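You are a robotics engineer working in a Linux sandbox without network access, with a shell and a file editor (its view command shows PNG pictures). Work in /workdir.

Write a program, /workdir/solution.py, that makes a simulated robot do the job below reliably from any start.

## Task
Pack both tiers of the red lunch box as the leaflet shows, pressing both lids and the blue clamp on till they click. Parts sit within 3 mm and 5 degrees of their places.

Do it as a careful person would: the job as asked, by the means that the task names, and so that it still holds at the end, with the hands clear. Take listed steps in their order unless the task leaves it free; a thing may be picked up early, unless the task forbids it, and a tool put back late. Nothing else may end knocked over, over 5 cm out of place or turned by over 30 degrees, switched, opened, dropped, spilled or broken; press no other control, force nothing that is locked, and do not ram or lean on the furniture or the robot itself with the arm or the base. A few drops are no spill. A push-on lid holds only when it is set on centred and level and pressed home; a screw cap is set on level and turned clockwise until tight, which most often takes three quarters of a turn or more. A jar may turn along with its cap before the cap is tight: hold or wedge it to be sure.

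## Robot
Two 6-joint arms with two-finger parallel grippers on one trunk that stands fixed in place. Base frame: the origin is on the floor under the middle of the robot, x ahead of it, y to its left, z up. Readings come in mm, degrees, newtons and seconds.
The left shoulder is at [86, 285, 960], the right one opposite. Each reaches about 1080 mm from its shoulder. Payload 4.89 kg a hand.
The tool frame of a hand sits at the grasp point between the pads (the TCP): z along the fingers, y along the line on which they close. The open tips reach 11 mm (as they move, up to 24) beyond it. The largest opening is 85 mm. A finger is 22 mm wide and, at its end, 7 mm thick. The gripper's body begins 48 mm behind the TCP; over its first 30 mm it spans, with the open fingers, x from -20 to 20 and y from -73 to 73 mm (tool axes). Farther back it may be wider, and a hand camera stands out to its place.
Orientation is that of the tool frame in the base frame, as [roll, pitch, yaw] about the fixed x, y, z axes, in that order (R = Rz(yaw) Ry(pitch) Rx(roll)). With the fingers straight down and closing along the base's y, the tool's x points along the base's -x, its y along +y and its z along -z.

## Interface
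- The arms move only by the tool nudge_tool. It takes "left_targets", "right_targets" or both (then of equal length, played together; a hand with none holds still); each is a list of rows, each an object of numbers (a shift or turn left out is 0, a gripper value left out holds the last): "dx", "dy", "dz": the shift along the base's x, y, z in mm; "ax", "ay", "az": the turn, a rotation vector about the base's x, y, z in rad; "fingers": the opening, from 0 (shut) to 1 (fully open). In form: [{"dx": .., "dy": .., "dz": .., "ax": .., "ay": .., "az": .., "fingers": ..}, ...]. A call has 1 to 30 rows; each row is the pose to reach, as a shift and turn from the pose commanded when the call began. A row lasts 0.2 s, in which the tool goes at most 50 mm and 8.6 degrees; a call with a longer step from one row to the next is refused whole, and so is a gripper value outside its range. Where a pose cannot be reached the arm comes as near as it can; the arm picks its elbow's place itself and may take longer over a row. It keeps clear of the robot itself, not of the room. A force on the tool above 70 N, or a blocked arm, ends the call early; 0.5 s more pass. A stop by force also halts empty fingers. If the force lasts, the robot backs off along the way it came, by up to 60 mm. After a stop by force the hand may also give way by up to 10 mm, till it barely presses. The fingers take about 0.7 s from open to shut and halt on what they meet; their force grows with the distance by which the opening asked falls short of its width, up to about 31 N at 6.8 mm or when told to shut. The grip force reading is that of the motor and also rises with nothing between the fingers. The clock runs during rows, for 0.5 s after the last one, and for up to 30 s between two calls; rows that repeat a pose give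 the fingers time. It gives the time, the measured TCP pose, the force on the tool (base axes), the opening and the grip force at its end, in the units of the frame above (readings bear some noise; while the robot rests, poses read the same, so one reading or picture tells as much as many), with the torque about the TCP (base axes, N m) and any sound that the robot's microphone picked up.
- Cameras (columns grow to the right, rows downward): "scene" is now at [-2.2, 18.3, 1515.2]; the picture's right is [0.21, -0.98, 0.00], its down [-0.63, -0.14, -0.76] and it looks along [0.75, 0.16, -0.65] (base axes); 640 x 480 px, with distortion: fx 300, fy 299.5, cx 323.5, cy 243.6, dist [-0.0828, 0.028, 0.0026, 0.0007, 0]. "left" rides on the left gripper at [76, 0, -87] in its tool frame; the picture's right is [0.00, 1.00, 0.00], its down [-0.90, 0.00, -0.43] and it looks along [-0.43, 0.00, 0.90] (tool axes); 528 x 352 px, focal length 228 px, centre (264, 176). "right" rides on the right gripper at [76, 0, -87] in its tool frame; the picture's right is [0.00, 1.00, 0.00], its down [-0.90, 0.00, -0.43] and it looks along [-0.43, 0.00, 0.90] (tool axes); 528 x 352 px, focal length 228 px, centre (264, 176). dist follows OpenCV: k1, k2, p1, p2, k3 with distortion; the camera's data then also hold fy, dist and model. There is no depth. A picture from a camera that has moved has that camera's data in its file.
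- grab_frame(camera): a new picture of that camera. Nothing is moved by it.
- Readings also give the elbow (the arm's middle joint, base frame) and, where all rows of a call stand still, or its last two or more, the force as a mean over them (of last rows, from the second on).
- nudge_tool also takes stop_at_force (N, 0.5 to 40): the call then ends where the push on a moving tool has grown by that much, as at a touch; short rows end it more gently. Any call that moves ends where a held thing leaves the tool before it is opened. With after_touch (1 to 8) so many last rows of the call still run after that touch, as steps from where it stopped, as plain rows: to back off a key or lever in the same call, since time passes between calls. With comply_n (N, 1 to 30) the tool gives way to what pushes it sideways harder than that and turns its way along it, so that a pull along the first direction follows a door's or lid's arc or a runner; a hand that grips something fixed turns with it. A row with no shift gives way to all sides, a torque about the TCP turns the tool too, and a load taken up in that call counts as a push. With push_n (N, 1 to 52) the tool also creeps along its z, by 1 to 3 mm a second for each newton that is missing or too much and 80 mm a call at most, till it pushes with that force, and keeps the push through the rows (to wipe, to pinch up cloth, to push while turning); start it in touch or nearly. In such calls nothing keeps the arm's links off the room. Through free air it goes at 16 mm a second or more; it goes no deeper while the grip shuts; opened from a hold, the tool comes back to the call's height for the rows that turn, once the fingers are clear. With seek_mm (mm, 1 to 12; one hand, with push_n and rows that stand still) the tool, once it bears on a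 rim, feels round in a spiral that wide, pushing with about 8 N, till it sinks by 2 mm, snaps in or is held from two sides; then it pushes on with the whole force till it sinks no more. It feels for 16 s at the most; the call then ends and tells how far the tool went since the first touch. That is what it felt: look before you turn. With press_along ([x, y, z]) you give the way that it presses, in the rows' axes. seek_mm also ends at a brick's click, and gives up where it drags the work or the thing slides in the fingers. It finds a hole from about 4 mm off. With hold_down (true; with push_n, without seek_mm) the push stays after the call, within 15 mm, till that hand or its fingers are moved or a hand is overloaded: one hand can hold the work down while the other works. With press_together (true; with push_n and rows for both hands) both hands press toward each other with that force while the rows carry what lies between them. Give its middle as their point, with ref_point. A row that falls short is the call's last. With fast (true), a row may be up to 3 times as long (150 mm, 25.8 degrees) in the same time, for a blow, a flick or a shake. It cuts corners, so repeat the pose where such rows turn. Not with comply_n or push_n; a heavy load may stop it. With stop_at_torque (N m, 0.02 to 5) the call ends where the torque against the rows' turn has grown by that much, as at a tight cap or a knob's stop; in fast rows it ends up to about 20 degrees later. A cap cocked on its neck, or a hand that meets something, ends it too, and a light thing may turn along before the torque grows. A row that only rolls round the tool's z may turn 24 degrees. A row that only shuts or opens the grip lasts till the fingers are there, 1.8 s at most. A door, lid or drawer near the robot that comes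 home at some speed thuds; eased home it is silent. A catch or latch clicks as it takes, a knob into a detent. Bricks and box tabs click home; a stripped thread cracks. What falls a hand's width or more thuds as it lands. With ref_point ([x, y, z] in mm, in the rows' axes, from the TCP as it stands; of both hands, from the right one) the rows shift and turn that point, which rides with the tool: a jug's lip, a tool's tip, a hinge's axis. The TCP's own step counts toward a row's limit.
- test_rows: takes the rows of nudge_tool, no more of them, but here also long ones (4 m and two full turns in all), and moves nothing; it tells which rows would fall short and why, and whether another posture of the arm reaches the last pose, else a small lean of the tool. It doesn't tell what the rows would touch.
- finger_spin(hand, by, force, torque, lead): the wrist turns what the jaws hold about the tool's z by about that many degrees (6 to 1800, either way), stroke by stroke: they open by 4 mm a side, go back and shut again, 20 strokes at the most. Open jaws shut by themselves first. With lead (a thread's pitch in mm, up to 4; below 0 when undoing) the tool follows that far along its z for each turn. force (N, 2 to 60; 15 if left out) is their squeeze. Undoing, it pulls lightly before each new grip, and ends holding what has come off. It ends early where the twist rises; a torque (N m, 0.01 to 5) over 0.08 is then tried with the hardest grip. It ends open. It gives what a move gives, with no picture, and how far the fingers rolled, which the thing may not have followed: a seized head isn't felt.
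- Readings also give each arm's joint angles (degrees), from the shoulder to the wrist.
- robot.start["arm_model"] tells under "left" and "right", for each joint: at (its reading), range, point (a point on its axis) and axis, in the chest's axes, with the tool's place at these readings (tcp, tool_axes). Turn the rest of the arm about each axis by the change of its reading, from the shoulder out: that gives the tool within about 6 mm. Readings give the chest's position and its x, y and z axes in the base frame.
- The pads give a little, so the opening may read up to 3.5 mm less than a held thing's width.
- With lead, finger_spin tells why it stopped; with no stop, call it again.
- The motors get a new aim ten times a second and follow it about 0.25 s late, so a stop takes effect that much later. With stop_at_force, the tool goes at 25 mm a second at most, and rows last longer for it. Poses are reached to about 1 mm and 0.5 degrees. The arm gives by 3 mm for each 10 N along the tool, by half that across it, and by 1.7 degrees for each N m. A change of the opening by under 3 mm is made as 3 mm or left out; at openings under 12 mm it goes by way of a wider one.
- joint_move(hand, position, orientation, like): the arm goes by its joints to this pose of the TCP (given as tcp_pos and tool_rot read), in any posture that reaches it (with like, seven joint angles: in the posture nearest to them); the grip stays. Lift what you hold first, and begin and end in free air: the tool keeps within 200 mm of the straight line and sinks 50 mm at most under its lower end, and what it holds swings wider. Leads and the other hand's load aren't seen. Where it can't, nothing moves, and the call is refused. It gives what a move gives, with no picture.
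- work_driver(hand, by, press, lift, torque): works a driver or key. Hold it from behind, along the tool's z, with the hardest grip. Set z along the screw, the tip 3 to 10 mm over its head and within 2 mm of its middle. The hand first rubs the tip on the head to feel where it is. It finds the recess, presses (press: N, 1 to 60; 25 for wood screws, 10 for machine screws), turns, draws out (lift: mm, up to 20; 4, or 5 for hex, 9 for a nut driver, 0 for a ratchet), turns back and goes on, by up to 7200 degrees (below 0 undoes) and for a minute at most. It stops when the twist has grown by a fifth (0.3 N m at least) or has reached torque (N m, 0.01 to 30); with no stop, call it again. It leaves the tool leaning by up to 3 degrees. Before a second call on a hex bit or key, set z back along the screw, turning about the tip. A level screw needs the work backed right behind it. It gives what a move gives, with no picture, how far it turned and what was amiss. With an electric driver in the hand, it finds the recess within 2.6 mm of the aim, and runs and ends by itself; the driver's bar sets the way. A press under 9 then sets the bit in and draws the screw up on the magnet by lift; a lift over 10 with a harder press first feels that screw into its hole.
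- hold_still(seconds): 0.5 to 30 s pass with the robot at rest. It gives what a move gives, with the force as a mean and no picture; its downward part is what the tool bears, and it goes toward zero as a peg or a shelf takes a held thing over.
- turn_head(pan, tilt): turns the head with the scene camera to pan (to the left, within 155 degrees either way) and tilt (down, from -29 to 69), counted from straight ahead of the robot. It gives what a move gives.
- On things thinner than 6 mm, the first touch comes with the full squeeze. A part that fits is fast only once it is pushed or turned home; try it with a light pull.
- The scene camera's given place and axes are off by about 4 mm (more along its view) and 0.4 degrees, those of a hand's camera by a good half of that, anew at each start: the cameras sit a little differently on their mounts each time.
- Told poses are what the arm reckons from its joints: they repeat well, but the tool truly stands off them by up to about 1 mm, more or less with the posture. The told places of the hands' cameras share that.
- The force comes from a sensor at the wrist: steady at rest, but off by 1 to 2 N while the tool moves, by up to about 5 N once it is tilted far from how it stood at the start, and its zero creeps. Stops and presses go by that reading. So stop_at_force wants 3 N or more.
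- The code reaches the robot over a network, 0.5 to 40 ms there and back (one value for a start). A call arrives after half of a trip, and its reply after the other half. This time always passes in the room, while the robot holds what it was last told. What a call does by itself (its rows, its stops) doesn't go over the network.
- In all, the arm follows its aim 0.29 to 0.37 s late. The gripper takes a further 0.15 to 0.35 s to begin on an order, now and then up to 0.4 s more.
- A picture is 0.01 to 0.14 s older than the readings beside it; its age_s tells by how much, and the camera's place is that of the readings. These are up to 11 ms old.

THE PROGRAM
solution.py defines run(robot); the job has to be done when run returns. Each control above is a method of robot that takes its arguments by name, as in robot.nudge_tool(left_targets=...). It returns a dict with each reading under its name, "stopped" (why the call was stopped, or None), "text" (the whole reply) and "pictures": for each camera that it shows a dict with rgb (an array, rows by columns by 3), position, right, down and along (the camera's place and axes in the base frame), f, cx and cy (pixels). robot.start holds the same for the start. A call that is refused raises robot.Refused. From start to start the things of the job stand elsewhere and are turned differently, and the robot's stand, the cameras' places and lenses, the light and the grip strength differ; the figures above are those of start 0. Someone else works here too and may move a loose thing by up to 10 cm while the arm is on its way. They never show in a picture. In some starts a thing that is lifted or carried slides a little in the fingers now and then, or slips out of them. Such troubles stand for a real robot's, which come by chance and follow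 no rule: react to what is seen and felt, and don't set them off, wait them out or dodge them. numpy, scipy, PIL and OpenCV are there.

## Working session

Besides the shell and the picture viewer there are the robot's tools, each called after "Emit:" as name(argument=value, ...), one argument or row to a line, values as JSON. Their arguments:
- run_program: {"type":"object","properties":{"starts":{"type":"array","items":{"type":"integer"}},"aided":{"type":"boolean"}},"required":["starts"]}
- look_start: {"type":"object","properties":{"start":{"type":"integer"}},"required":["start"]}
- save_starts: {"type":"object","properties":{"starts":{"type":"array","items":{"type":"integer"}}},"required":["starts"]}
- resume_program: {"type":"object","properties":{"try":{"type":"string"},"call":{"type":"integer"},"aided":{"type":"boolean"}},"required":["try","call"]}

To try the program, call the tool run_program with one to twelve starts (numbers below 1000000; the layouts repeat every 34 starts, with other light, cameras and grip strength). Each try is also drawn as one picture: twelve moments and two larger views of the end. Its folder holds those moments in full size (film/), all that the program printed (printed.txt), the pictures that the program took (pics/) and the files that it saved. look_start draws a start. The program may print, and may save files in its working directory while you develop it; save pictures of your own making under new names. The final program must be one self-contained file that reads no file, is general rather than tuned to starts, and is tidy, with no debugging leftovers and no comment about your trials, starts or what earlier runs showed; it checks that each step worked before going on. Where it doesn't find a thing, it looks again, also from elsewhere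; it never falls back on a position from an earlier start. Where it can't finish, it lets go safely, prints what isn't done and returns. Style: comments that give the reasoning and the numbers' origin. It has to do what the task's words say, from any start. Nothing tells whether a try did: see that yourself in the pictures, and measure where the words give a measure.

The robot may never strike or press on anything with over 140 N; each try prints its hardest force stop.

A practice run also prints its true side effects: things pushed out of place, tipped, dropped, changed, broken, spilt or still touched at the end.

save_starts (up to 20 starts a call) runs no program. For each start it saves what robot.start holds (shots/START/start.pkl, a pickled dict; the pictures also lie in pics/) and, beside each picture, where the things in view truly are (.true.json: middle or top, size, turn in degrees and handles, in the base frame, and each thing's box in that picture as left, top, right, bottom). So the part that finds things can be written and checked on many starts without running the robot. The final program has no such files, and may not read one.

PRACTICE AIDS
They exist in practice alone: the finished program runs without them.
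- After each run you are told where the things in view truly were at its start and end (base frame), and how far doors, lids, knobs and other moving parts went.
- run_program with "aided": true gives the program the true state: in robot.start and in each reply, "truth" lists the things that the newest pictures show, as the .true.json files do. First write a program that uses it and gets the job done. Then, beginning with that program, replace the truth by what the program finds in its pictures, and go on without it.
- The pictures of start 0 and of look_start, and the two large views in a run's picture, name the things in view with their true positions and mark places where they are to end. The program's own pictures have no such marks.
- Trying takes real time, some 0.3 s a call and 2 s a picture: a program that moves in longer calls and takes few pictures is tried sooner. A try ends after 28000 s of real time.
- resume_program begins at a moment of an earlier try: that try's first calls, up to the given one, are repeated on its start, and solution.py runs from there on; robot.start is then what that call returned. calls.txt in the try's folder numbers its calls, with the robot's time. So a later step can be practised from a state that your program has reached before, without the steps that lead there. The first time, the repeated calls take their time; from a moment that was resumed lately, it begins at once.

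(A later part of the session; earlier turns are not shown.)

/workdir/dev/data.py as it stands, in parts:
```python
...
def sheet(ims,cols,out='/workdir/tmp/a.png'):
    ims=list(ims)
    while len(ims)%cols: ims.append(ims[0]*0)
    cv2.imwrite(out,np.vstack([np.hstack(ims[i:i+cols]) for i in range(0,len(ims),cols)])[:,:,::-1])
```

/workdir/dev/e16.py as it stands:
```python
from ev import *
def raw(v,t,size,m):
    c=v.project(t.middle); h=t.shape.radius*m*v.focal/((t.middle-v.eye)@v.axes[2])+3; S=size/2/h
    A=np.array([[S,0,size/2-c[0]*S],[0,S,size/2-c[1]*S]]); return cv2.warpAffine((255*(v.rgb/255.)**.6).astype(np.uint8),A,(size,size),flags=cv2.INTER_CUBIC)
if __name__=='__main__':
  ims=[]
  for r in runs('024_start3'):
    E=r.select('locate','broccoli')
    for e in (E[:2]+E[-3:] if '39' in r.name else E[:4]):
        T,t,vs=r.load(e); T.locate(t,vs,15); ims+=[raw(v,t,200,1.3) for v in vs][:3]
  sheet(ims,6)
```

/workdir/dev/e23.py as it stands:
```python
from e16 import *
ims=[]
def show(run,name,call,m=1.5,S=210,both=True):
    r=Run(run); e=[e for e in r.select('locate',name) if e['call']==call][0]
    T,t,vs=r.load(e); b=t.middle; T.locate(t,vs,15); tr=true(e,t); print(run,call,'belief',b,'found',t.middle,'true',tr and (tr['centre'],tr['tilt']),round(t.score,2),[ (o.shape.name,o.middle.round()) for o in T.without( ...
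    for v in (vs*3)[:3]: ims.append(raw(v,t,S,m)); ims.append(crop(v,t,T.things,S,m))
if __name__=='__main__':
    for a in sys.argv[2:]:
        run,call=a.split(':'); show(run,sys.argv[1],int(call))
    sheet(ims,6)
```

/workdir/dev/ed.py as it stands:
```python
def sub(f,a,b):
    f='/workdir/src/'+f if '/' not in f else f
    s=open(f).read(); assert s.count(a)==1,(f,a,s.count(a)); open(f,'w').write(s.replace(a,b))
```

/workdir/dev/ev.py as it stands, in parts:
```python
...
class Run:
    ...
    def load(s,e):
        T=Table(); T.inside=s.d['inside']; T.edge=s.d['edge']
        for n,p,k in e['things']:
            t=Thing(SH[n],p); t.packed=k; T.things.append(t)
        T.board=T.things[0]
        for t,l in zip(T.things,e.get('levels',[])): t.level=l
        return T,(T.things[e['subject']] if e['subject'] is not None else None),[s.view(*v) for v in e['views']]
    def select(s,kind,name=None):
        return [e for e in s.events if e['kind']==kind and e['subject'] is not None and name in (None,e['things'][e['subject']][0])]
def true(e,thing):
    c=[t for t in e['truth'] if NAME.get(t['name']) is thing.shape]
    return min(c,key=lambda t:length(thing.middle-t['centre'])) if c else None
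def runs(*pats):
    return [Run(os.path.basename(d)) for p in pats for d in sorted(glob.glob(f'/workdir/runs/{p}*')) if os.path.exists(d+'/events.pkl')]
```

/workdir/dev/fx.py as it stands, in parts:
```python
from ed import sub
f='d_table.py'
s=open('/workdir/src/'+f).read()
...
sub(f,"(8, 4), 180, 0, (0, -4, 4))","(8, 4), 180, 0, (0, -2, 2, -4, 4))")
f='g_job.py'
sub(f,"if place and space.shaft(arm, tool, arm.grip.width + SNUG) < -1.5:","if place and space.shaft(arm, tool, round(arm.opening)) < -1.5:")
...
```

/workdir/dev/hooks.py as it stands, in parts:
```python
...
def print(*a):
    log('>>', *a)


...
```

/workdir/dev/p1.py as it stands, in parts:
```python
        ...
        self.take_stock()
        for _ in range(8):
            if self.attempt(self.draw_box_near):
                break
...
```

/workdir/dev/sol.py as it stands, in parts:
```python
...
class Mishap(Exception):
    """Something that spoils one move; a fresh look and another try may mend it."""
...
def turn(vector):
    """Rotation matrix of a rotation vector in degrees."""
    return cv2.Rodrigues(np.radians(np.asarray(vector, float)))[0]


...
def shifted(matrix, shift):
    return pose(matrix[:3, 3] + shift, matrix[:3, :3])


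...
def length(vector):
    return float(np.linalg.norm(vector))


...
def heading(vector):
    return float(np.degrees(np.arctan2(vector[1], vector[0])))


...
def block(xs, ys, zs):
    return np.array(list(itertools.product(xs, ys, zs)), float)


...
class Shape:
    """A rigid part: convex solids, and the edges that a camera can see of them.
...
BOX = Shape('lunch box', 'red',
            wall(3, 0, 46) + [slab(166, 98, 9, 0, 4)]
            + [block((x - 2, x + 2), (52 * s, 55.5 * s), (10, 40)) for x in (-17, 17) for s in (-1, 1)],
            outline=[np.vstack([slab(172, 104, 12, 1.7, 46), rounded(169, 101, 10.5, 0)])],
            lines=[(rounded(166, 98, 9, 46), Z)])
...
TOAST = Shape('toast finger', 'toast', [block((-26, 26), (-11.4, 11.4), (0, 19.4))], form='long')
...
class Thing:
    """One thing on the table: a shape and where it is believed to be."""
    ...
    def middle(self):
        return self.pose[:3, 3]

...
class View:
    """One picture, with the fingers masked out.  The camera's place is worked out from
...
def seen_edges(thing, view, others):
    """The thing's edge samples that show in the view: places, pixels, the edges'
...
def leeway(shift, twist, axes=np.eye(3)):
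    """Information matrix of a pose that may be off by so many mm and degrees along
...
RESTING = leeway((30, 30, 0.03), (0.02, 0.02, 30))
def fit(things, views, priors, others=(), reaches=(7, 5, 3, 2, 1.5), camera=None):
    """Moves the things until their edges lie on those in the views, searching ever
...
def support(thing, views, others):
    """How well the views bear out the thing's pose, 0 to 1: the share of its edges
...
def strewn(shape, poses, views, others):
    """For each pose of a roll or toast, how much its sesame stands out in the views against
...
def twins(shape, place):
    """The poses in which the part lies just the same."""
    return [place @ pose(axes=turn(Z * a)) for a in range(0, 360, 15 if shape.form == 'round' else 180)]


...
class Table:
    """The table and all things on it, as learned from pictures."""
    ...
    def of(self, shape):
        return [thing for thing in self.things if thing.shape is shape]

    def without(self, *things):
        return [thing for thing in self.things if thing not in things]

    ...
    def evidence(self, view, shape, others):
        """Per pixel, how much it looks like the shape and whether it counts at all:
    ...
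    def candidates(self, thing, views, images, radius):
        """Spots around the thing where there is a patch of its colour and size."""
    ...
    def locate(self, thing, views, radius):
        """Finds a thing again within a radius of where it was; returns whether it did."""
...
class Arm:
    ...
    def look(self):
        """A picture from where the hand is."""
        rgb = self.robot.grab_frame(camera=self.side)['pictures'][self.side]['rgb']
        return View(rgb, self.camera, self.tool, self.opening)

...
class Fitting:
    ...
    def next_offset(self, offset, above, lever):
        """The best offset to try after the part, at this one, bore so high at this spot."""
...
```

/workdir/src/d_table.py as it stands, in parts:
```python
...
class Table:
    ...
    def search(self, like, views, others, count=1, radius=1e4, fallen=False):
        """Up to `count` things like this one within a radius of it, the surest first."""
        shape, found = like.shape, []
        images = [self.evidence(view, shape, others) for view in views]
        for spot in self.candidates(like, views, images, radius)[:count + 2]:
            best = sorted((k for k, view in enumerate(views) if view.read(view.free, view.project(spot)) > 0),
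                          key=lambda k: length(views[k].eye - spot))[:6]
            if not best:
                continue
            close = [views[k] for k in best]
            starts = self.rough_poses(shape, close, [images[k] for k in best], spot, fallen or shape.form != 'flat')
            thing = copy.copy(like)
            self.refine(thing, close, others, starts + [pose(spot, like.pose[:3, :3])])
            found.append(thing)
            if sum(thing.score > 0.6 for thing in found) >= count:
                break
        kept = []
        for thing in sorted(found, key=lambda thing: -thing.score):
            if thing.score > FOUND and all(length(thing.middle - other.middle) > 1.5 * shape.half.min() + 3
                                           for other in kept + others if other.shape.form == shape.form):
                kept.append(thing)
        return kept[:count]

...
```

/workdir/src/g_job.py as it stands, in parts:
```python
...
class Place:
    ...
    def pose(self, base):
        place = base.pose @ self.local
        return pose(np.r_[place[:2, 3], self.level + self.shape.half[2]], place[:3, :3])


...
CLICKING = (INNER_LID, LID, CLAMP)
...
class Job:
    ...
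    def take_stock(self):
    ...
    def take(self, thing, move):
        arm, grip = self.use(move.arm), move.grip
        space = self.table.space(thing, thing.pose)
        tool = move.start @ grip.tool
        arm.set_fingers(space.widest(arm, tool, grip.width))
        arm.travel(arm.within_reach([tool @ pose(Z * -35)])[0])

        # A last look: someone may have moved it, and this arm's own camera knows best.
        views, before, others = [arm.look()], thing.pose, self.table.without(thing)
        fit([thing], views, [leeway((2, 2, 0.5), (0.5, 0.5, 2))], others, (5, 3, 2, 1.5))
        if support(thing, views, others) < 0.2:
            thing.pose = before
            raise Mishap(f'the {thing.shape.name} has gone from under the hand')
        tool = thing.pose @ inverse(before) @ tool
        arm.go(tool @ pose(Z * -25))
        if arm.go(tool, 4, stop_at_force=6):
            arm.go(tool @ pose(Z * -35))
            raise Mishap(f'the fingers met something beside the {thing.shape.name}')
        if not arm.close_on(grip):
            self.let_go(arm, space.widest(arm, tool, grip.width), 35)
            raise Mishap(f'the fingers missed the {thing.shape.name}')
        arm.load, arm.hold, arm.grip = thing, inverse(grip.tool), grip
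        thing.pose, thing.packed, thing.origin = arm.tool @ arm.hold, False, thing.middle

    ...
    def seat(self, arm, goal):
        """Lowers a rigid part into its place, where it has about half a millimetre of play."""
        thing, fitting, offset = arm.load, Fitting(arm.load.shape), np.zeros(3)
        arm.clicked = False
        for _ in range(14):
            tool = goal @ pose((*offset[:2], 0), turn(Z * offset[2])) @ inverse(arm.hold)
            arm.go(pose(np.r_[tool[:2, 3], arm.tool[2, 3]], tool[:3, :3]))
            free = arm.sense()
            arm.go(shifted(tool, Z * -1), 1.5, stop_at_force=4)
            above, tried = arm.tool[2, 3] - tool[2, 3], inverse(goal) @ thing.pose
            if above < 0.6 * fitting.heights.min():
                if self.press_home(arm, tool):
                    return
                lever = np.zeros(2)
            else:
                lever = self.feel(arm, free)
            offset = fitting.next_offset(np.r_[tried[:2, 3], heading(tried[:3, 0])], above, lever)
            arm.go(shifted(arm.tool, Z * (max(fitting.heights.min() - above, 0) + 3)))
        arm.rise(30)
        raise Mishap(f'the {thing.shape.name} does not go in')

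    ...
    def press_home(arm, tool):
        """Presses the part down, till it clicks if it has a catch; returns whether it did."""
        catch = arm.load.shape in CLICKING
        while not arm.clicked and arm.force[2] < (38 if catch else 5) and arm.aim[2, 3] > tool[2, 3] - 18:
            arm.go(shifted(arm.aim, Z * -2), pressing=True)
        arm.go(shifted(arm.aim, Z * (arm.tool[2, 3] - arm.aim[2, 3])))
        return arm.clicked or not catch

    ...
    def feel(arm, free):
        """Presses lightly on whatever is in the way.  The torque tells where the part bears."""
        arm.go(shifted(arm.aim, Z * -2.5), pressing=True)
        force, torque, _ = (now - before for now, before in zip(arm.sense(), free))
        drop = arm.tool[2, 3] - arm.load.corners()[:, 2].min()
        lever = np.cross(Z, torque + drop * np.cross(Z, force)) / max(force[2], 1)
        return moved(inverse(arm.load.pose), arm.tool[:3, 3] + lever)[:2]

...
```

```bash
cd /workdir/dev; cat > /tmp/p.py <<'E'
from ed import sub
sub('g_job.py', """        for _ in range(14):
            tool = goal""","""        for _ in range(8):
            tool = goal""")
sub('g_job.py', """            if above < 0.6 * fitting.heights.min():
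                if self.press_home(arm, tool):
                    return
                lever = np.zeros(2)
            else:
                lever = self.feel(arm, free)
            offset = fitting.next_offset(np.r_[tried[:2, 3], heading(tried[:3, 0])], above, lever)
""","""            if above < 0.4 * fitting.heights.min():
                if self.press_home(arm, tool):
                    return
                break       # so hard a push may have shifted it in the fingers
            offset = fitting.next_offset(np.r_[tried[:2, 3], heading(tried[:3, 0])], above, self.feel(arm, free))
""")
sub('g_job.py', '''returns whether it did."""
        catch = arm.load.shape in CLICKING
        while not arm.clicked and arm.force[2] < (38 if catch else 5)''','''returns whether it did.
        The catches take at about 20 N."""
        catch = arm.load.shape in CLICKING
        while not arm.clicked and arm.force[2] < (33 if catch else 5)''')
E
PYTHONPATH=. python /tmp/p.py; grep -h "check toast" /workdir/runs/03[13]*/log.txt -H | sed 's/.workdir.runs.//; s/.log.txt//; s/check toast finger//' | cut -c1-100 | awk '{print}' | head -70
```

```text
031_start102:[419]    ok [ 0.6 -0.1  0. ] turn 0.2 TRUE [ 0.4 -0.7 -0. ] tilt 0
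031_start102:[460]    ok [-0.4 -0.3  0. ] turn 0.1 TRUE [-0.4 -0.9 -0. ] tilt 0
031_start103:[283]    ok [-0.4  0.8  0. ] turn 0.3 TRUE [ 0.3  0.9 -0. ] tilt 0
031_start103:[359]    ok [-0.5  0.4  0. ] turn 0.2 TRUE [-0.5  0.8 -0. ] tilt 0
031_start104:[269]    ok [1.8 0.1 0. ] turn 0.2 TRUE [ 2.5 -0.1 -0. ] tilt 0
031_start104:[313]    OFF [ 2.4 -0.3  0. ] turn 2.1 TRUE [ 1.7  0.1 -0. ] tilt 0
031_start104:[388]    ok [ 2.4 -0.1  0. ] turn 0.3 TRUE [ 2.7  0.2 -0. ] tilt 0
031_start106:[460]    ok [-0.4  0.1  0. ] turn 0.0 TRUE [-0.7 -0.  -0. ] tilt 0
031_start106:[536]    OFF [-2.4  0.4  0. ] turn 0.0 TRUE [-3.6  1.  -0. ] tilt 0
031_start106:[573]    ok [-0.2  0.3  0. ] turn 0.2 TRUE [-0.6  1.  -0. ] tilt 0
031_start107:[339]    ok [1.  0.2 0. ] turn 0.1 TRUE [ 1.3 -0.2 -0. ] tilt 0
031_start107:[421]    ok [ 0.  -0.7 -0. ] turn 0.3 TRUE [-0.6  0.2 -0. ] tilt 0
031_start109:[338]    OFF [-2.5  0.3  0. ] turn 0.1 TRUE [-2.1  0.8 -0. ] tilt 0
031_start109:[376]    ok [-1.6 -0.2  0. ] turn 0.1 TRUE [-1.4 -0.4 -0. ] tilt 0
031_start109:[426]    ok [1.4 0.6 0. ] turn 0.2 TRUE [ 1.  1. -0.] tilt 0
031_start110:[405]    ok [-1.3  0.4 -0. ] turn 0.0 TRUE [-0.8  0.4 -0. ] tilt 0
031_start110:[480]    ok [ 0.2  0.2 -0. ] turn 0.2 TRUE [-0.3 -0.5 -0. ] tilt 0
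031_start118:[311]    ok [ 1.4 -0.   0. ] turn 0.2 TRUE [ 1.3  0.  -0. ] tilt 0
031_start118:[369]    ok [-0.4  0.1  0. ] turn 0.1 TRUE [-0.6  1.  -0. ] tilt 0
033_start111:[317]    ok [1.1 0.3 0. ] turn 0.1 TRUE [ 1.7  0.7 -0. ] tilt 0
033_start111:[360]    OFF [-2.3 -0.3 -0. ] turn 1.4 TRUE [ 0.8  0.5 -0. ] tilt 0
033_start111:[387]    OFF [2.7 0.8 0. ] turn 0.3 TRUE [ 2.6  1.8 -0. ] tilt 0
033_start111:[426]    ok [-0.5  0.5  0. ] turn 0.1 TRUE [-1.   1.4 -0. ] tilt 0
033_start112:[320]    ok [ 1.  -0.5  0. ] turn 0.1 TRUE [ 1.3  0.2 -0. ] tilt 0
033_start112:[409]    ok [-0.6 -0.6  0. ] turn 0.1 TRUE [-0.6 -0.2 -0. ] tilt 0
033_start113:[284]    ok [1.  0.2 0. ] turn 0.2 TRUE [ 1.3 -0.2 -0. ] tilt 0
033_start113:[338]    ok [1.1 0.3 0. ] turn 0.4 TRUE [ 0.4  0.2 -0. ] tilt 0
033_start114:[321]    OFF [11.2  0.5  1.7] turn 90.0 TRUE [11.2  0.6 -0. ] tilt 90
033_start114:[445]    ok [-1.   0.4  0. ] turn 0.1 TRUE [-1.2  0.2 -0. ] tilt 0
033_start114:[499]    OFF [-2.1 -0.6  0. ] turn 0.3 TRUE [-2.8 -0.9 -0. ] tilt 0
033_start114:[524]    ok [-1.2 -0.6  0. ] turn 0.4 TRUE [-1.8 -0.6 -0. ] tilt 0
033_start115:[552]    ok [ 1.  -0.1  0. ] turn 0.0 TRUE [ 1.6 -1.  -0. ] tilt 0
033_start115:[592]    ok [-0.9 -0.1  0. ] turn 0.4 TRUE [-1.  -0.4 -0. ] tilt 0
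033_start116:[336]    ok [0.6 0.9 0. ] turn 0.3 TRUE [ 1.4  0.8 -0. ] tilt 0
033_start116:[389]    ok [-0.1  0.1  0. ] turn 0.0 TRUE [-0.3 -0.1 -0. ] tilt 0
033_start117:[423]    ok [0.1 0.4 0. ] turn 0.3 TRUE [ 0.1 -0.  -0. ] tilt 0
033_start117:[478]    ok [-0.4 -0.8  0. ] turn 0.1 TRUE [-0.8 -0.8 -0. ] tilt 0
033_start119:[360]    ok [ 1.4 -0.5  0. ] turn 0.0 TRUE [ 2.4  0.1 -0. ] tilt 0
033_start119:[411]    ok [-0.3  0.   0. ] turn 0.1 TRUE [-0.5  0.8 -0. ] tilt 0
033_start120:[297]    ok [-0.8 -0.7  0. ] turn 0.0 TRUE [-1.6 -0.2 -0. ] tilt 0
033_start120:[350]    ok [-0.3 -1.4  0. ] turn 0.3 TRUE [-1.3 -1.3 -0. ] tilt 0
033_start137:[278]    ok [ 1.1 -1.   0. ] turn 0.1 TRUE [ 1.5 -1.  -0. ] tilt 0
033_start137:[379]    ok [-1.   0.3  0. ] turn 0.2 TRUE [-1.4 -0.3 -0. ] tilt 0
```

```bash
cd /workdir/dev; cat e28.py; cat two.sh; python e23.py "toast finger" 033_start111:360 033_start119:360 031_start106:536 033_start120:350
```

```text
"""benchmark: locate with a perturbed belief"""
from ev import *
name=sys.argv[1]; packed=int(sys.argv[2]); D=float(sys.argv[3]); A=float(sys.argv[4]); part=int(sys.argv[5])
rng=np.random.default_rng(1); n=bad=0; t0=time.time(); errs=[]
E=[(r,e) for r in runs('022','024','025','026','031') for e in r.select('locate',name) if len(e['views'])<=3 and e['things'][e['subject']][2]==bool(packed)]
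for r,e in E[part::2]:
    T,t,vs=r.load(e); tr=true(e,t)
    if not tr or length(t.middle-tr['centre'])>15: continue
    a=rng.uniform(0,6.3); t.pose=pose(t.middle+D*rng.uniform()*np.array([np.cos(a),np.sin(a),0]),turn(Z*rng.uniform(-A,A))@t.pose[:3,:3])
    ok=T.locate(t,vs,15); sh=t.shape
    y=tr['yaw']+(90 if sh in (ROLL,TOAST) else 0); dy=(heading(t.pose[:3,0])-y+90)%180-90 if sh.form!='round' and tr['tilt'] not in range(45,135) else 0
    err=t.middle-tr['centre']; n+=1; dt=abs(t.tilt-tr['tilt']) if sh is not TOMATO else 0
    if sh in (OMELETTE,SAUSAGE): dt=min(dt,abs(180-t.tilt-tr['tilt'])) if sh is OMELETTE else 0
    if length(err)>2.6 or abs(dy)>4 or dt>6 or not ok:
        bad+=1; print(r.name[:3],r.name[9:],e["call"],f"ses{strewn(sh,np.array(twins(sh,t.pose)),vs,T.without(t)).max():.2f}" if sh in SESAME else "",f's{t.score:.2f}',err.round(1),f'y{dy:.0f} t{t.tilt:.0f}/{tr["tilt"]}')
    else: errs.append(t.score)
print(name,bad,'of',n,f'{(time.time()-t0)/n:.1f}s','scores',np.percentile(errs,(0,10,50)).round(2))
export OMP_NUM_THREADS=1 OPENBLAS_NUM_THREADS=1
python -c "import data"
python "$@" 0 > ../tmp/o1.txt 2>&1 & python "$@" 1 > ../tmp/o2.txt 2>&1; wait; cat ../tmp/o1.txt ../tmp/o2.txt
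033_start111 360 belief [724.85  54.1  743.45] found [726.73  55.64 743.7 ] true ([725.0, 54.0, 744.0], 0) 0.5 [('divider', array([762.,  74., 751.])), ('toast finger', array([748.,  66., 744.]))]
033_start119 360 belief [793.23  49.75 743.4 ] found [793.08  48.22 743.71] true ([793.0, 48.0, 744.0], 0) 0.7 [('lunch box', array([797.,  91., 753.])), ('rice roll', array([796.,  86., 749.])), ('divider', array([795.,  65., 751.]))]
031_start106 536 belief [756.33   8.41 743.87] found [757.22  10.49 743.71] true ([758.0, 11.0, 744.0], 0) 0.63 [('divider', array([757.,  50., 752.])), ('toast finger', array([757.,  35., 744.]))]
033_start120 350 belief [843.42  34.93 743.26] found [842.79  34.09 743.72] true ([842.0, 34.0, 744.0], 0) 0.78 [('divider', array([801.,  39., 751.])), ('toast finger', array([816.,  37., 744.]))]
```

View /workdir/tmp/a.png

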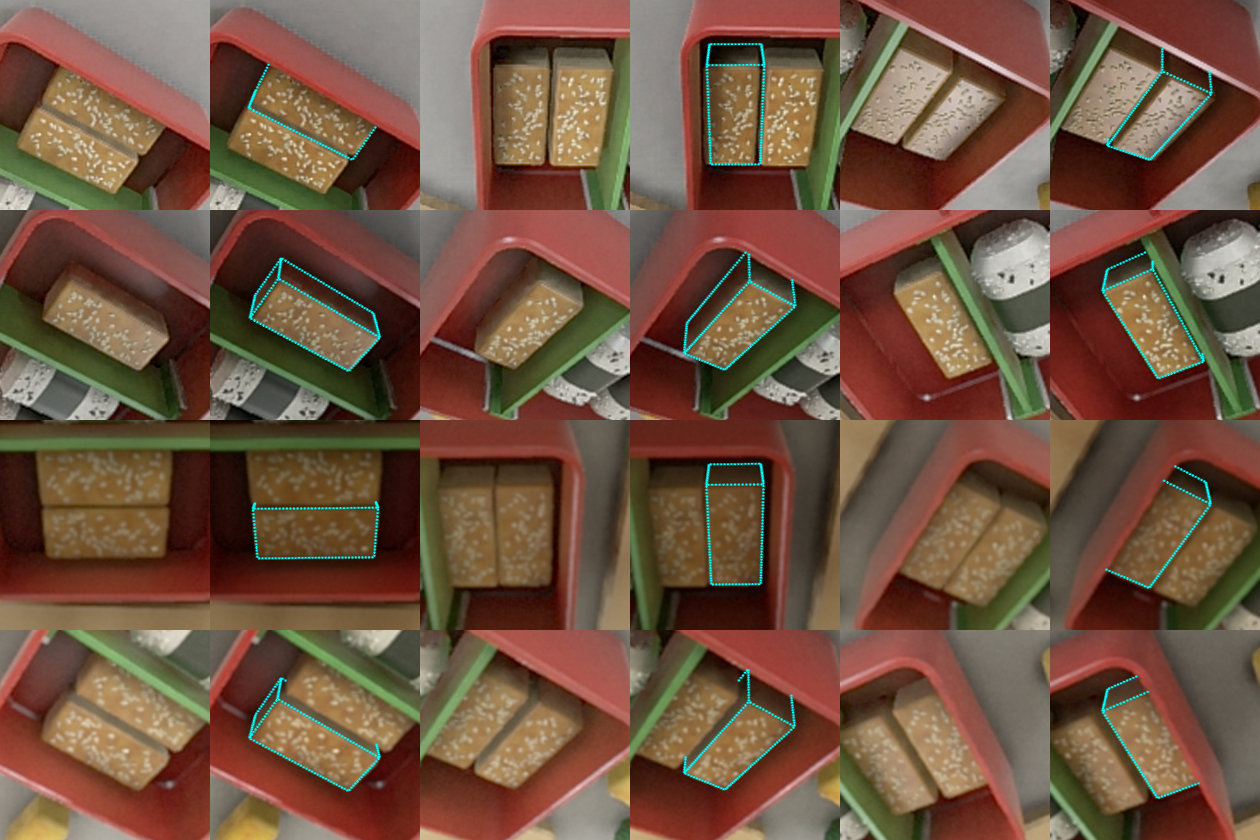

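```bash
cd /workdir/dev; cat > e41.py <<'E'
from ev import *
part=int(sys.argv[1]); out=[]
E=[(r,e) for r in runs('025','026','031','033') for e in r.select('locate','toast finger') if len(e['views'])<=3]
V={'w22':Shape('t','toast',[block((-25.7,25.7),(-11,11),(0,19.4))],form='long'),
   'w22h19':Shape('t','toast',[block((-25.7,25.7),(-11,11),(0,19.0))],form='long'),
   'w21.4':Shape('t','toast',[block((-25.5,25.5),(-10.7,10.7),(0,19.4))],form='long')}
for r,e in E[part::2]:
    T,t,vs=r.load(e); tr=true(e,t)
    if not tr or length(t.middle-tr['centre'])>15 or tr['tilt']>2 or not t.packed: continue
    box=T.of(BOX)[0]; tb=true(e,box)
    if not tb: continue
    T.locate(t,vs,15); others=T.without(t); a=min((tb['yaw'],tb['yaw']+180),key=lambda a:-turn(Z*a)[:,0]@box.pose[:3,0])
    want=turn(Z*-a)@(np.array(tr['centre'])-tb['centre'])
    rel=lambda p:(box.pose[:3,:3].T@(p[:3,3]-box.middle)-want)[:2]
    row={'cur':rel(t.pose)}
    tw=max(twins(TOAST,t.pose),key=lambda p:strewn(TOAST,p[None],vs,others)[0])
    P=np.array([tw@pose(s,turn(Z*y)) for s in block(np.arange(-2,2.1,.33),np.arange(-4,4.1,.33),[0]) for y in (-2,-1,0,1,2)])
    m=strewn(TOAST,P,vs,others); row['ses']=rel(P[np.argmax(m)])
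    for k,sh in V.items():
        u=Thing(sh,shifted(t.pose,Z*(sh.half[2]-TOAST.half[2]))); fit([u],vs,[RESTING],others,(1.5,1.5)); row[k]=rel(u.pose)
    out.append((r.name,e['call'],want[0]>55,m.max(),row))
pickle.dump(out,open(f'/tmp/e41_{part}.pkl','wb'))
E
bash two.sh e41.py; python - <<'E'
import pickle,numpy as np
np.set_printoptions(precision=2,suppress=True)
o=sum([pickle.load(open(f'/tmp/e41_{k}.pkl','rb')) for k in (0,1)],[])
for second in (0,1):
    for k in o[0][4]:
        a=np.array([x[4][k] for x in o if x[2]==second]); print(second,k,len(a),np.median(a,0),a.std(0),np.abs(a).max(0))
print(np.percentile([x[3] for x in o],(0,10,50)))
for x in o:
    if max(np.abs(x[4]['cur']).max(),np.abs(x[4]['ses']).max())>1.3: print(x[:4],x[4]['cur'],x[4]['ses'])
E
```

```text
0 cur 27 [-0.29  0.06] [0.39 0.51] [0.96 1.67]
0 ses 27 [-0.41 -0.02] [0.48 0.48] [1.34 1.32]
0 w22 27 [-0.33 -0.01] [0.42 0.5 ] [0.94 1.71]
0 w22h19 27 [-0.41 -0.05] [0.43 0.53] [1.07 1.87]
0 w21.4 27 [-0.18  0.02] [0.5 0.5] [1.25 1.66]
1 cur 36 [ 0.24 -0.19] [0.82 0.52] [3.07 0.97]
1 ses 36 [ 0.64 -0.21] [0.74 0.7 ] [2.65 2.8 ]
1 w22 36 [ 0.19 -0.32] [0.84 0.51] [3.7 1.1]
1 w22h19 36 [ 0.32 -0.3 ] [0.85 0.54] [3.62 1.15]
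1 w21.4 36 [ 0.14 -0.21] [0.77 0.51] [3.55 1.15]
[0.58 0.97 1.22]
('026_start69', 435, np.True_, np.float64(1.0109629387647654)) [ 1.69 -0.16] [ 1.07 -0.17]
('026_start69', 626, np.True_, np.float64(0.907711050097039)) [-1.79 -0.39] [-0.84 -0.36]
('033_start114', 524, np.True_, np.float64(1.0673128620797792)) [0.63 0.05] [1.33 0.69]
('026_start72', 454, np.False_, np.float64(1.119696697958033)) [ 0.05 -1.67] [ 0.02 -1.32]
('031_start104', 269, np.False_, np.float64(1.1113869242341994)) [-0.72  0.24] [-1.34  0.22]
('033_start111', 360, np.True_, np.float64(0.5834536986358848)) [-3.07 -0.81] [-2.65 -2.8 ]
('033_start120', 350, np.True_, np.float64(1.0484243473927173)) [ 1.01 -0.07] [ 1.38 -0.09]
```

```bash
cd /workdir/dev; python lg.py 033_start113 735 830 | cut -c1-170; python lg.py 033_start120 505 590 | cut -c1-170; cat > e42.py <<'E'
from ev import *
ims=[]
for a in sys.argv[1:]:
    n,c=a.split(':'); r=Run(n); k=max(x for x in r.files if x<=int(c)); ims.append((255*(cv2.imread(r.files[k])[:,:,::-1]/255.)**.7).astype(np.uint8))
sheet(ims,2)
E
python e42.py 033_start113:754 033_start113:799 033_start120:522 033_start120:558
```

```text
== 033_start113
[745] follow upper tier s0.82 moved [-0.6 0.2 0. ] 0.11 err [-0.2 0.3 0.1] yaw 0.0 tilt 0/0
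[745] locate broccoli r15 True at [734.5 158.8 805.8] s0.72 moved 0.8 (no truth) 
[745] check broccoli ok [ 0.3 -0.5 -0. ] turn 0.0 
[754] locate broccoli r15 True at [706.2 40.9 741.3] s0.76 moved 0.9 (no truth) 
[754] MOVE broccoli left -> [708. -40. 754.1] c11.3 g1.1 w24 lean 2>60 tilt 62>0
[759] >> Trying again: the broccoli has gone from under the hand.
[769] locate broccoli r15 True at [706.2 40.6 741.3] s0.75 moved 0.2 (no truth) 
[769] MOVE broccoli left -> [708. -40. 754.1] c11.3 g1.1 w24 lean 2>60 tilt 62>0
[774] >> Trying again: the broccoli has gone from under the hand.
[784] locate broccoli r15 True at [706.2 40.8 741.3] s0.76 moved 0.1 (no truth) 
[784] MOVE broccoli right -> [708. -40. 754.1] c13.0 g1.1 w24 lean 2>60 tilt 62>0
[789] >> Trying again: the broccoli has gone from under the hand.
[799] locate broccoli r15 True at [706.6 40.4 741.3] s0.71 moved 0.5 (no truth) 
[799] MOVE broccoli left -> [644. 80. 742.1] c13.6 g1.1 w24 lean 2>60 tilt 62>0
[805] >> Trying again: the broccoli has gone from under the hand.
[815] locate broccoli r15 True at [706.4 40.6 741.3] s0.78 moved 0.3 (no truth) 
[815] MOVE broccoli left -> [708. -40. 754.1] c13.4 g1.1 w24 lean 13>60 tilt 62>0
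[827] close w23.8 True 22.4/9.3 22.4/9.7
== 033_start120
[506] let go at bottom 64.9 F [0.4 0.7 2.1] opening 45.1>61.0
[515] follow upper tier s0.60 moved [-0. 0.2 0. ] 0.01 err [0.4 0.4 0.1] yaw 0.3 tilt 0/0
[515] locate stew cup r15 True at [833.2 36.1 807.2] s0.61 moved 2.1 err [0.2 1.1 0.2] yaw 0.0 tilt 0/0 
[515] check stew cup ok [-0.3 1.5 0. ] turn 0.0 TRUE [-0.1 1.1 -0. ] tilt 0
[522] locate omelette slice r15 True at [913.9 33.2 742.1] s0.82 moved 0.3 err [-0.1 0.2 0.1] yaw 0.6 tilt 0/0 
[522] MOVE omelette slice left -> [888. 144. 742.1] c7.4 g5.8 w20 lean 10>10 tilt 0>0
[527] >> Trying again: the omelette slice has gone from under the hand.
[534] locate omelette slice r15 True at [914. 33.3 742.1] s0.84 moved 0.2 err [-0. 0.3 0.1] yaw 0.5 tilt 0/0 
[534] MOVE omelette slice left -> [888. 144. 742.1] c7.4 g5.8 w20 lean 10>10 tilt 0>0
[539] >> Trying again: the omelette slice has gone from under the hand.
[546] locate omelette slice r15 True at [913.9 33.2 742.1] s0.82 moved 0.1 err [-0.1 0.2 0.1] yaw -0.0 tilt 0/0 
[546] MOVE omelette slice left -> [828. 160. 742.1] c9.4 g5.8 w20 lean 10>10 tilt 0>0
[551] >> Trying again: the omelette slice has gone from under the hand.
[558] locate omelette slice r15 True at [913.8 33.2 742.1] s0.81 moved 0.1 err [-0.2 0.2 0.1] yaw 0.0 tilt 0/0 
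[558] MOVE omelette slice left -> [888. 144. 742.1] c10.8 g5.8 w20 lean 10>10 tilt 0>0
[563] >> Trying again: the omelette slice has gone from under the hand.
[570] locate omelette slice r15 True at [913.8 33.3 742.1] s0.81 moved 0.1 err [-0.2 0.3 0.1] yaw 0.6 tilt 0/0 
[570] MOVE omelette slice left -> [828. 160. 742.1] c18.7 g7.3 w20 lean 10>10 tilt 0>0
[582] close w20.3 True 18.4/1.4 18.4/1.5
```

View /workdir/tmp/a.png

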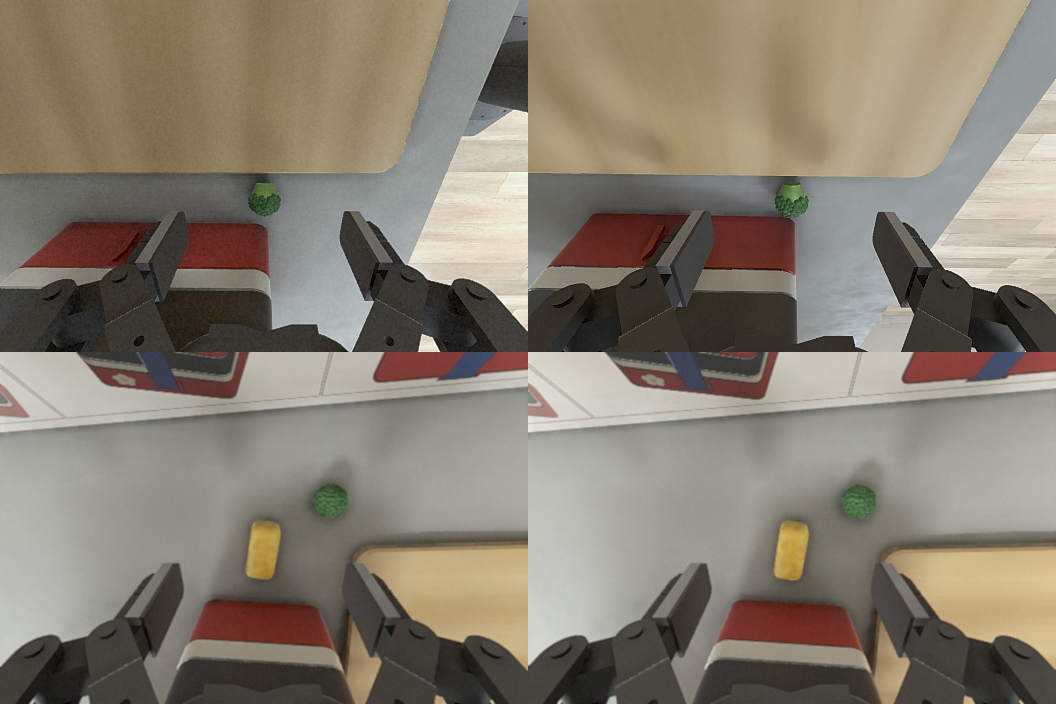

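```bash
cd /workdir/dev; python e42.py 033_start113:759 033_start113:805 033_start120:527 033_start120:563
```

```text
(no output)
```

View /workdir/tmp/a.png

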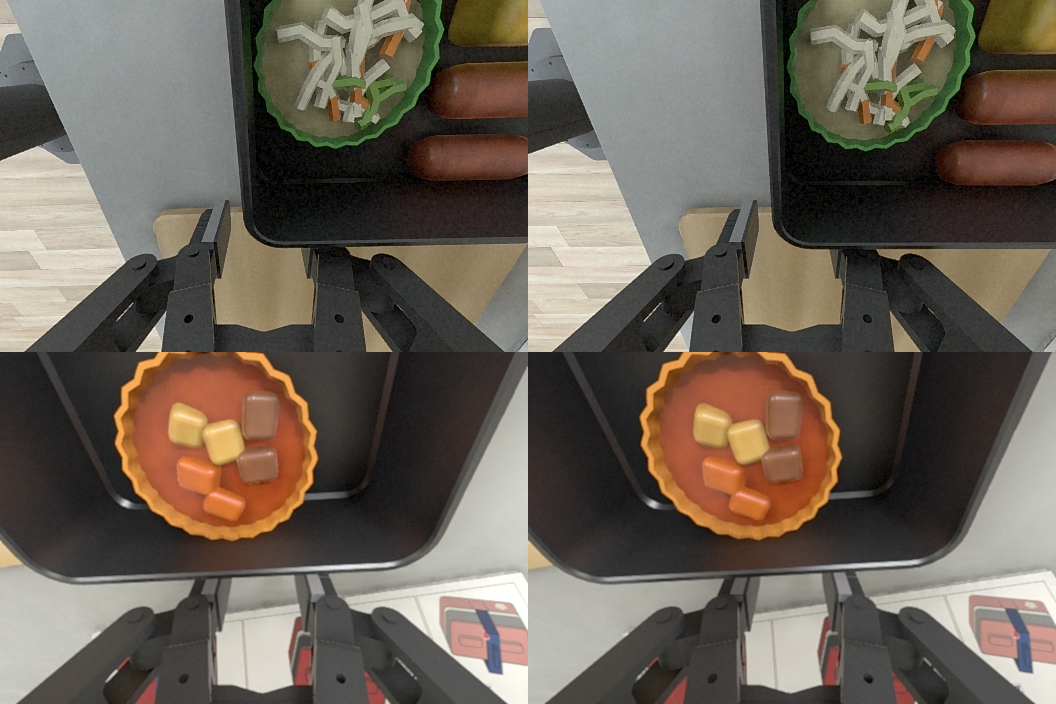

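```bash
cd /workdir/dev; cat > /tmp/p.py <<'E'
from ed import sub
sub('g_job.py', """        views, before, others = [arm.look()], thing.pose, self.table.without(thing)
        fit([thing], views, [leeway((2, 2, 0.5), (0.5, 0.5, 2))], others, (5, 3, 2, 1.5))
        if support(thing, views, others) < 0.2:
            thing.pose = before
            raise Mishap(f'the {thing.shape.name} has gone from under the hand')
""","""        view, before, others = arm.look(), thing.pose, self.table.without(thing)
        if len(seen_edges(thing, view, others)[0]) > 20:      # unless the box hides it
            fit([thing], [view], [leeway((2, 2, 0.5), (0.5, 0.5, 2))], others, (5, 3, 2, 1.5))
            if support(thing, [view], others) < 0.2:
                thing.pose = before
                raise Mishap(f'the {thing.shape.name} has gone from under the hand')
""")
E
PYTHONPATH=. python /tmp/p.py; python lg.py 033_start115 0 330 | cut -c1-210; sed -n '40,62p' /workdir/runs/033_start115/calls.txt | cut -c1-200
```

```text
== 033_start115
[0] cwd /workdir/runs/033_start115
[47] >> Trying again: the right hand met something that has been moved.
[54] locate lunch box r15 True at [768. 114.9 753. ] s0.83 moved 1.2 err [-1. -0.1 -0. ] yaw -0.5 tilt 0/0 
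[60] >> Trying again: the right hand met something that has been moved.
[67] locate lunch box r15 True at [768.1 114.5 753. ] s0.82 moved 0.4 err [-0.9 -0.5 -0. ] yaw -0.5 tilt 0/0 
[72] stop 10.1 above; F [ 0.4 -0.2 -1. ] T [-30.1 -69.9 0.1]
[79] stop 9.6 above; F [-0.1 -0.8 -0.8] T [-170.1 19.1 -0. ]
[81] stock boa0.68 lea0.48 lun0.82 red0.80 upp0.76 whi0.89 cla0.62 div0.34 sal0.73 ste0.68 ome0.69 ome0.66 toa0.82 toa0.59 ric0.73 ric0.70 ric0.35 tom0.61 tom0.57 sau0.75 sau0
[87] locate lunch box r15 True at [768. 114.8 753. ] s0.85 moved 1.3 err [-1. -0.2 -0. ] yaw -0.5 tilt 0/0 
[97] locate divider r15 False at [ 933.2 -283.3 749.1] s0.34 moved 0.0 err [ 289.2 -437.3 2.1] yaw -6.6 tilt 17/0 
[97] >> The divider is not where it was; looking for it.
[103] locate divider r160 False at [ 933.2 -283.3 749.1] s0.34 moved 0.0 err [ 289.2 -437.3 2.1] yaw -6.6 tilt 17/0 
[145] locate divider r10000.0 True at [643.5 153.9 747.1] s0.72 moved 524.5 err [-0.5 -0.1 0.1] yaw -0.2 tilt 0/0 
[150] locate divider r15 True at [644.3 154.4 747.1] s0.80 moved 0.9 err [0.3 0.4 0.1] yaw -0.2 tilt 0/0 
[150] MOVE divider left -> place c0.0 g0.0 w3 lean 0>0 tilt 0>0
[159] close w2.9 True 2.9/18.9 
[161] ! None stopped in row 12 (left hand): the held thing left the tool; the commanded pose is now the measured one
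[161] >> Trying again: the left arm was stopped in row 12 (left hand): the held thing left the tool; the commanded pose is now the measured one.
[161] let go at bottom 74.8 F [ 0. -0.9 0. ] opening 0.0>0.0
[169] locate divider r15 True at [676.7 118.1 756.6] s0.33 moved 72.1 err [-1.3 2.1 -3.4] yaw -72.4 tilt 12/90 
[169] >> The divider is not where it was; looking for it.
[175] locate divider r160 True at [679.1 118. 759.3] s0.41 moved 3.6 err [ 1.1 2. -0.7] yaw -76.9 tilt 31/90 
[181] locate divider r15 True at [681.6 119.6 755.9] s0.39 moved 4.5 err [ 3.6 3.6 -4.1] yaw -82.7 tilt 55/90 
[181] MOVE divider left -> place c7.1 g0.0 w3 lean 52>10 tilt 55>0
[186] >> Trying again: the divider has gone from under the hand.
[193] locate divider r15 True at [675.9 115. 761.4] s0.56 moved 9.1 err [-2.1 -1. 1.4] yaw 89.9 tilt 92/90 
[193] MOVE divider left -> [660. 476. 747.1] c27.0 g13.8 w2 lean 56>40 tilt 92>0
[201] close w2.1 False 0.0/19.4 
[201] let go at bottom 0.0 F [-0.2 1.1 -0.1] opening 0.0>18.1
[203] >> Trying again: the fingers missed the divider.
[209] locate divider r15 True at [677.2 115.8 759.9] s0.77 moved 2.0 err [-0.8 -0.2 -0.1] yaw 89.7 tilt 91/90 
[209] MOVE divider left -> [660. 476. 747.1] c28.1 g13.8 w2 lean 56>40 tilt 91>0
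[217] close w2.1 True 2.4/18.6 
[222] in hand s0.79 shift [ 1.6 -1.5 -0.6] turn [ 0. -0.1 1.5] opening 2.4 err [ 1.3 -0.8 -0.2] yaw 2.5 tilt 1/179
[224] let go at bottom 0.3 F [ 1. 0.2 -4.6] opening 2.4>18.1
[232] locate divider r15 True at [659.2 476.5 747.1] s0.83 moved 1.6 err [ 0.2 -0.5 0.1] yaw 0.0 tilt 0/180 
[232] MOVE divider left -> place c2.6 g0.0 w3 lean 10>10 tilt 0>0
[239] close w2.9 True 2.9/19.4 
[241] ! None stopped in row 6 (left hand): the held thing left the tool; the commanded pose is now the measured one
[241] >> Trying again: the left arm was stopped in row 6 (left hand): the held thing left the tool; the commanded pose is now the measured one.
[241] let go at bottom 74.0 F [ 0.2 -0.1 -1. ] opening 0.0>0.0
[248] locate divider r15 False at [684.3 387.8 747.1] s0.83 moved 0.0 err [ 25.3 -90.2 0.1] yaw 16.5 tilt 0/180 
[248] >> The divider is not where it was; looking for it.
[254] locate divider r160 True at [658.3 476.7 747.1] s0.73 moved 92.7 err [-0.7 -1.3 0.1] yaw -0.3 tilt 0/180 
[260] locate divider r15 True at [658.3 476.9 747.1] s0.77 moved 0.2 err [-0.7 -1.1 0.1] yaw -0.2 tilt 0/180 
[260] MOVE divider left -> place c10.7 g0.0 w3 lean 20>20 tilt 0>0
[267] close w2.9 True 2.9/18.6 
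[271] in hand s0.62 shift [ 0.1 0.1 -0.1] turn [0. 3.6 0.1] opening 2.9 err [-0.9 -0.1 3.5] yaw -0.0 tilt 3/180
[271] follow lunch box s0.78 moved [0.1 0.2 0. ] 0.04 err [-0.9 0. -0. ] yaw -0.5 tilt 0/0
[283] feel at [ 0.1 -0.1 0.1] above 42.0 lever [ 24.5 -16. ] F 3.9 -> [-0.5 -0. -0. ]
[294] press from 5.1: True 4.7/5N/0.1 4.5/8N/0.2 4.7/2N/0.1
[294] let go at bottom 8.7 F [-0.2 -0.5 2.2] opening 2.9>18.9
[301] follow lunch box s0.74 moved [ 0.1 -0.5 -0. ] 0.13 err [-0.8 -0.5 -0. ] yaw -0.4 tilt 0/0
[301] locate divider r15 True at [771.3 89.1 751.1] s0.81 moved 4.7 err [-0.7 -0.9 0.1] yaw 0.2 tilt 0/180 
[301] check divider ok [-0.4 -0.3 0. ] turn 0.4 TRUE [-0.8 -0.5 -0. ] tilt 180
[310] locate rice roll r15 True at [655.4 11.4 745.4] s0.79 moved 0.9 err [-0.6 -0.6 0.4] yaw -0.2 tilt 0/0 ses 1.95
[310] MOVE rice roll left -> place c1.9 g0.8 w52 lean 0>0 tilt 0>0
[317] ! None stopped in row 7 (left hand): the held thing left the tool; the commanded pose is now the measured one
[322] close w52.0 True 49.3/1.1 49.3/1.1
40 68.6 s nudge_tool
41 68.6 s grab_frame
42 71.2 s nudge_tool
43 71.2 s grab_frame
44 93.1 s nudge_tool
45 96.3 s nudge_tool
46 100.6 s nudge_tool
47 102.2 s nudge_tool
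48 107.0 s nudge_tool
49 108.2 s nudge_tool
50 112.5 s nudge_tool
51 112.5 s grab_frame
52 117.3 s nudge_tool
53 119.2 s nudge_tool
54 119.2 s grab_frame
55 124.5 s nudge_tool
56 126.5 s nudge_tool
57 132.1 s nudge_tool
58 134.3 s nudge_tool
59 138.6 s nudge_tool
60 140.2 s nudge_tool
61 145.0 s nudge_tool
62 146.6 s nudge_tool
```

```bash
cd /workdir/dev; ls /workdir/runs/033_start115 /workdir/runs/033_start115/pics | head -24 | tr '\n' ' '; cat /workdir/runs/033_start115/pics/00[1-4]*.json | head -c 900; echo; for f in /workdir/runs/02[2-9]*/log.txt /workdir/runs/03*/log.txt; do python - "$f" <<'E'
import sys,re
for l in open(sys.argv[1]):
    if ' stock ' in l:
        it=re.findall(r'([a-z]{3})(\d\.\d\d)',l); print(sys.argv[1].split('/')[3],l.split()[0],len(it),' '.join(a+b for a,b in it[2:] if float(b)<0.47),end=' | ')
E
done
```

```text
/workdir/runs/033_start115: calls.txt events.pkl film film.png log.txt pics printed.txt solution.py  /workdir/runs/033_start115/pics: 000_left.json 000_left.png 000_right.json 000_right.png 000_scene.json 000_scene.png 005_left.json 005_left.png 008_left.json 008_left.png 010_left.json 010_left.png 013_left.json 
022_start36 [55] 23  | 022_start39 [55] 23  | 022_start41 [55] 23  | 024_start36 [55] 23 whi0.45 | 024_start39 [55] 23  | 024_start41 [55] 23  | 024_start43 [55] 23  | 025_start35 [55] 23  | 025_start38 [55] 23  | 025_start42 [55] 23  | 025_start45 [55] 23  | 026_start68 [56] 23  | 026_start69 [55] 23  | 026_start72 [55] 23 ric0.36 ric0.35 | 026_start73 [55] 23  | 026_start74 [55] 23  | 026_start76 [55] 23  | 026_start84 [56] 23  | 031_start102 [58] 23  | 031_start103 [57] 23  | 031_start104 [57] 23 upp0.31 | 031_start106 [57] 23 ric0.44 | 031_start107 [57] 23  | 031_start109 [57] 23  | 031_start110 [99] 23  | 031_start118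 [58] 23  | 033_start111 [57] 23  | 033_start112 [58] 23  | 033_start113 [56] 23  | 033_start114 [57] 23  | 033_start115 [81] 23 div0.34 ric0.35 | 033_start116 [56] 23  | 033_start117 [99] 23  | 033_start119 [99] 23  | 033_start120 [56] 23  | 033_start137 [57] 23  | cat: '/workdir/runs/033_start115/pics/00[1-4]*.json': No such file or directory
```

```bash
cd /workdir/dev; cat /workdir/runs/033_start115/pics/005_left.json | tr -d ' \n' | head -c 700; echo; head -c 600 /workdir/runs/033_start115/printed.txt; cat > e43.py <<'E'
"""stock-taking benchmark from the saved survey pictures"""
from ev import *
import json
def survey_views(r,count=20):
    vs=[]; cams={}
    for k,c in r.cams.items():
        cams[k]=copy.copy(c); cams[k].error=np.zeros(7)
    for n in sorted(r.files)[:count]:
        f=r.files[n]; side='left' if 'left' in f else 'right'; j=json.load(open(f[:-4]+'.json'))
        tool=pose(j['position'],np.array([j[k] for k in ('right','down','along')],float).T)@inverse(cams[side].mount)
        v=View(cv2.imread(f)[:,:,::-1].copy(),cams[side],tool,85.3); v.number=n; vs.append(v)
    return vs
if __name__=='__main__':
    r=Run(sys.argv[1]); vs=survey_views(r); T=Table(); t0=time.time()
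    S=Table.search
    def search(self,like,views,others,count=1,radius=1e4,fallen=False):
        res=S(self,like,views,others,count,radius,fallen)
        if like.shape.name in sys.argv[2:]:
            images=[self.evidence(v,like.shape,others) for v in views]
            print(like.shape.name,fallen,self.candidates(like,views,images,radius)[:6,:2].tolist(),[(t.middle.round(),round(t.score,2)) for t in res])
        return res
    Table.search=search
    print(T.take_stock(vs),time.time()-t0)
    print([(t['name'],t['centre'],t['tilt']) for t in r.events[0]['truth']])
E
python e43.py 033_start115 divider 'rice roll';  python e43.py 031_start104 'upper tier' | head -3
```

```text
{"position":[780.1,439.4,1048.8],"right":[-1.0,-0.0046,-0.005],"down":[-0.0064,0.9038,0.4279],"along":[0.0026,0.4279,-0.9038],"f":228.0,"cx":264.0,"cy":176.0,"age_s":0.038}
[1283] >> The lunch box is packed and closed.
divider False [[928.0, -252.0], [888.0, -12.0], [764.0, -388.0], [648.0, 188.0], [640.0, 120.0]] []
divider True [[928.0, -252.0], [888.0, -12.0], [764.0, -388.0], [648.0, 188.0], [640.0, 120.0]] [(array([ 938., -282.,  747.]), np.float64(0.31))]
rice roll True [[652.0, 4.0], [632.0, -208.0], [596.0, -284.0], [784.0, 232.0], [656.0, 168.0], [1016.0, -224.0]] [(array([ 621., -204.,  757.]), np.float64(0.63)), (array([655.,  12., 745.]), np.float64(0.6)), (array([ 585., -270.,  746.]), np.float64(0.33))]
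[] 22.897277355194092
[('lunch box', [769.0, 115.0, 753.0], 0), ('box divider', [644.0, 154.0, 747.0], 0), ('side dish tier', [818.0, 294.0, 753.0], 0), ('rice roll', [620.0, -204.0, 757.0], 0), ('rice roll', [656.0, 12.0, 745.0], 0), ('rice roll', [596.0, -273.0, 746.0], 22), ('sesame toast finger', [790.0, -240.0, 752.0], 0), ('sesame toast finger', [605.0, -365.0, 745.0], 33), ('salad cup', [944.0, -254.0, 749.0], 20), ('stew cup', [845.0, -330.0, 755.0], 0), ('omelette slice', [705.0, -241.0, 754.0], 0), ('omelette slice', [968.0, -89.0, 742.0], 0), ('small sausage', [842.0, -198.0, 751.0], 0), ('small sausage', [948.0, -177.0, 739.0], 108), ('cherry tomato', [700.0, -170.0, 753.0], 0), ('cherry tomato', [691.0, -388.0, 741.0], 0)]
upper tier False [[808.0, 392.0]] [(array([802., 393., 753.]), np.float64(0.5))]
upper tier False [[808.0, 392.0]] [(array([803., 395., 753.]), np.float64(0.73))]
[] 19.461525917053223
```

```bash
cd /workdir/dev; cat > /tmp/p.py <<'E'
from ed import sub
sub('d_table.py', "[:count + 2]:", "[:count + 5]:")
E
PYTHONPATH=. python /tmp/p.py; python e43.py 033_start115 divider | head -2; cat > e44.py <<'E'
from e16 import *
import sys
ims=[]
for a in sys.argv[2:]:
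    n,c=a.split(':'); r=Run(n); e=[e for e in r.select('locate',sys.argv[1]) if e['call']==int(c)][0]
    T,t,vs=r.load(e); T.locate(t,vs,15); print(a,true(e,t)['tilt'])
    ims+=[raw(v,t,320,1.1) for v in vs[:2]]
sheet(ims,4)
E
python e44.py divider 033_start115:150 033_start115:232 033_start115:209 033_start115:260
```

```text
divider False [[928.0, -252.0], [888.0, -12.0], [764.0, -388.0], [648.0, 188.0], [640.0, 120.0]] [(array([643., 154., 747.]), np.float64(0.77))]
[] 22.554528951644897
033_start115:150 0
033_start115:232 180
033_start115:209 90
033_start115:260 180
```

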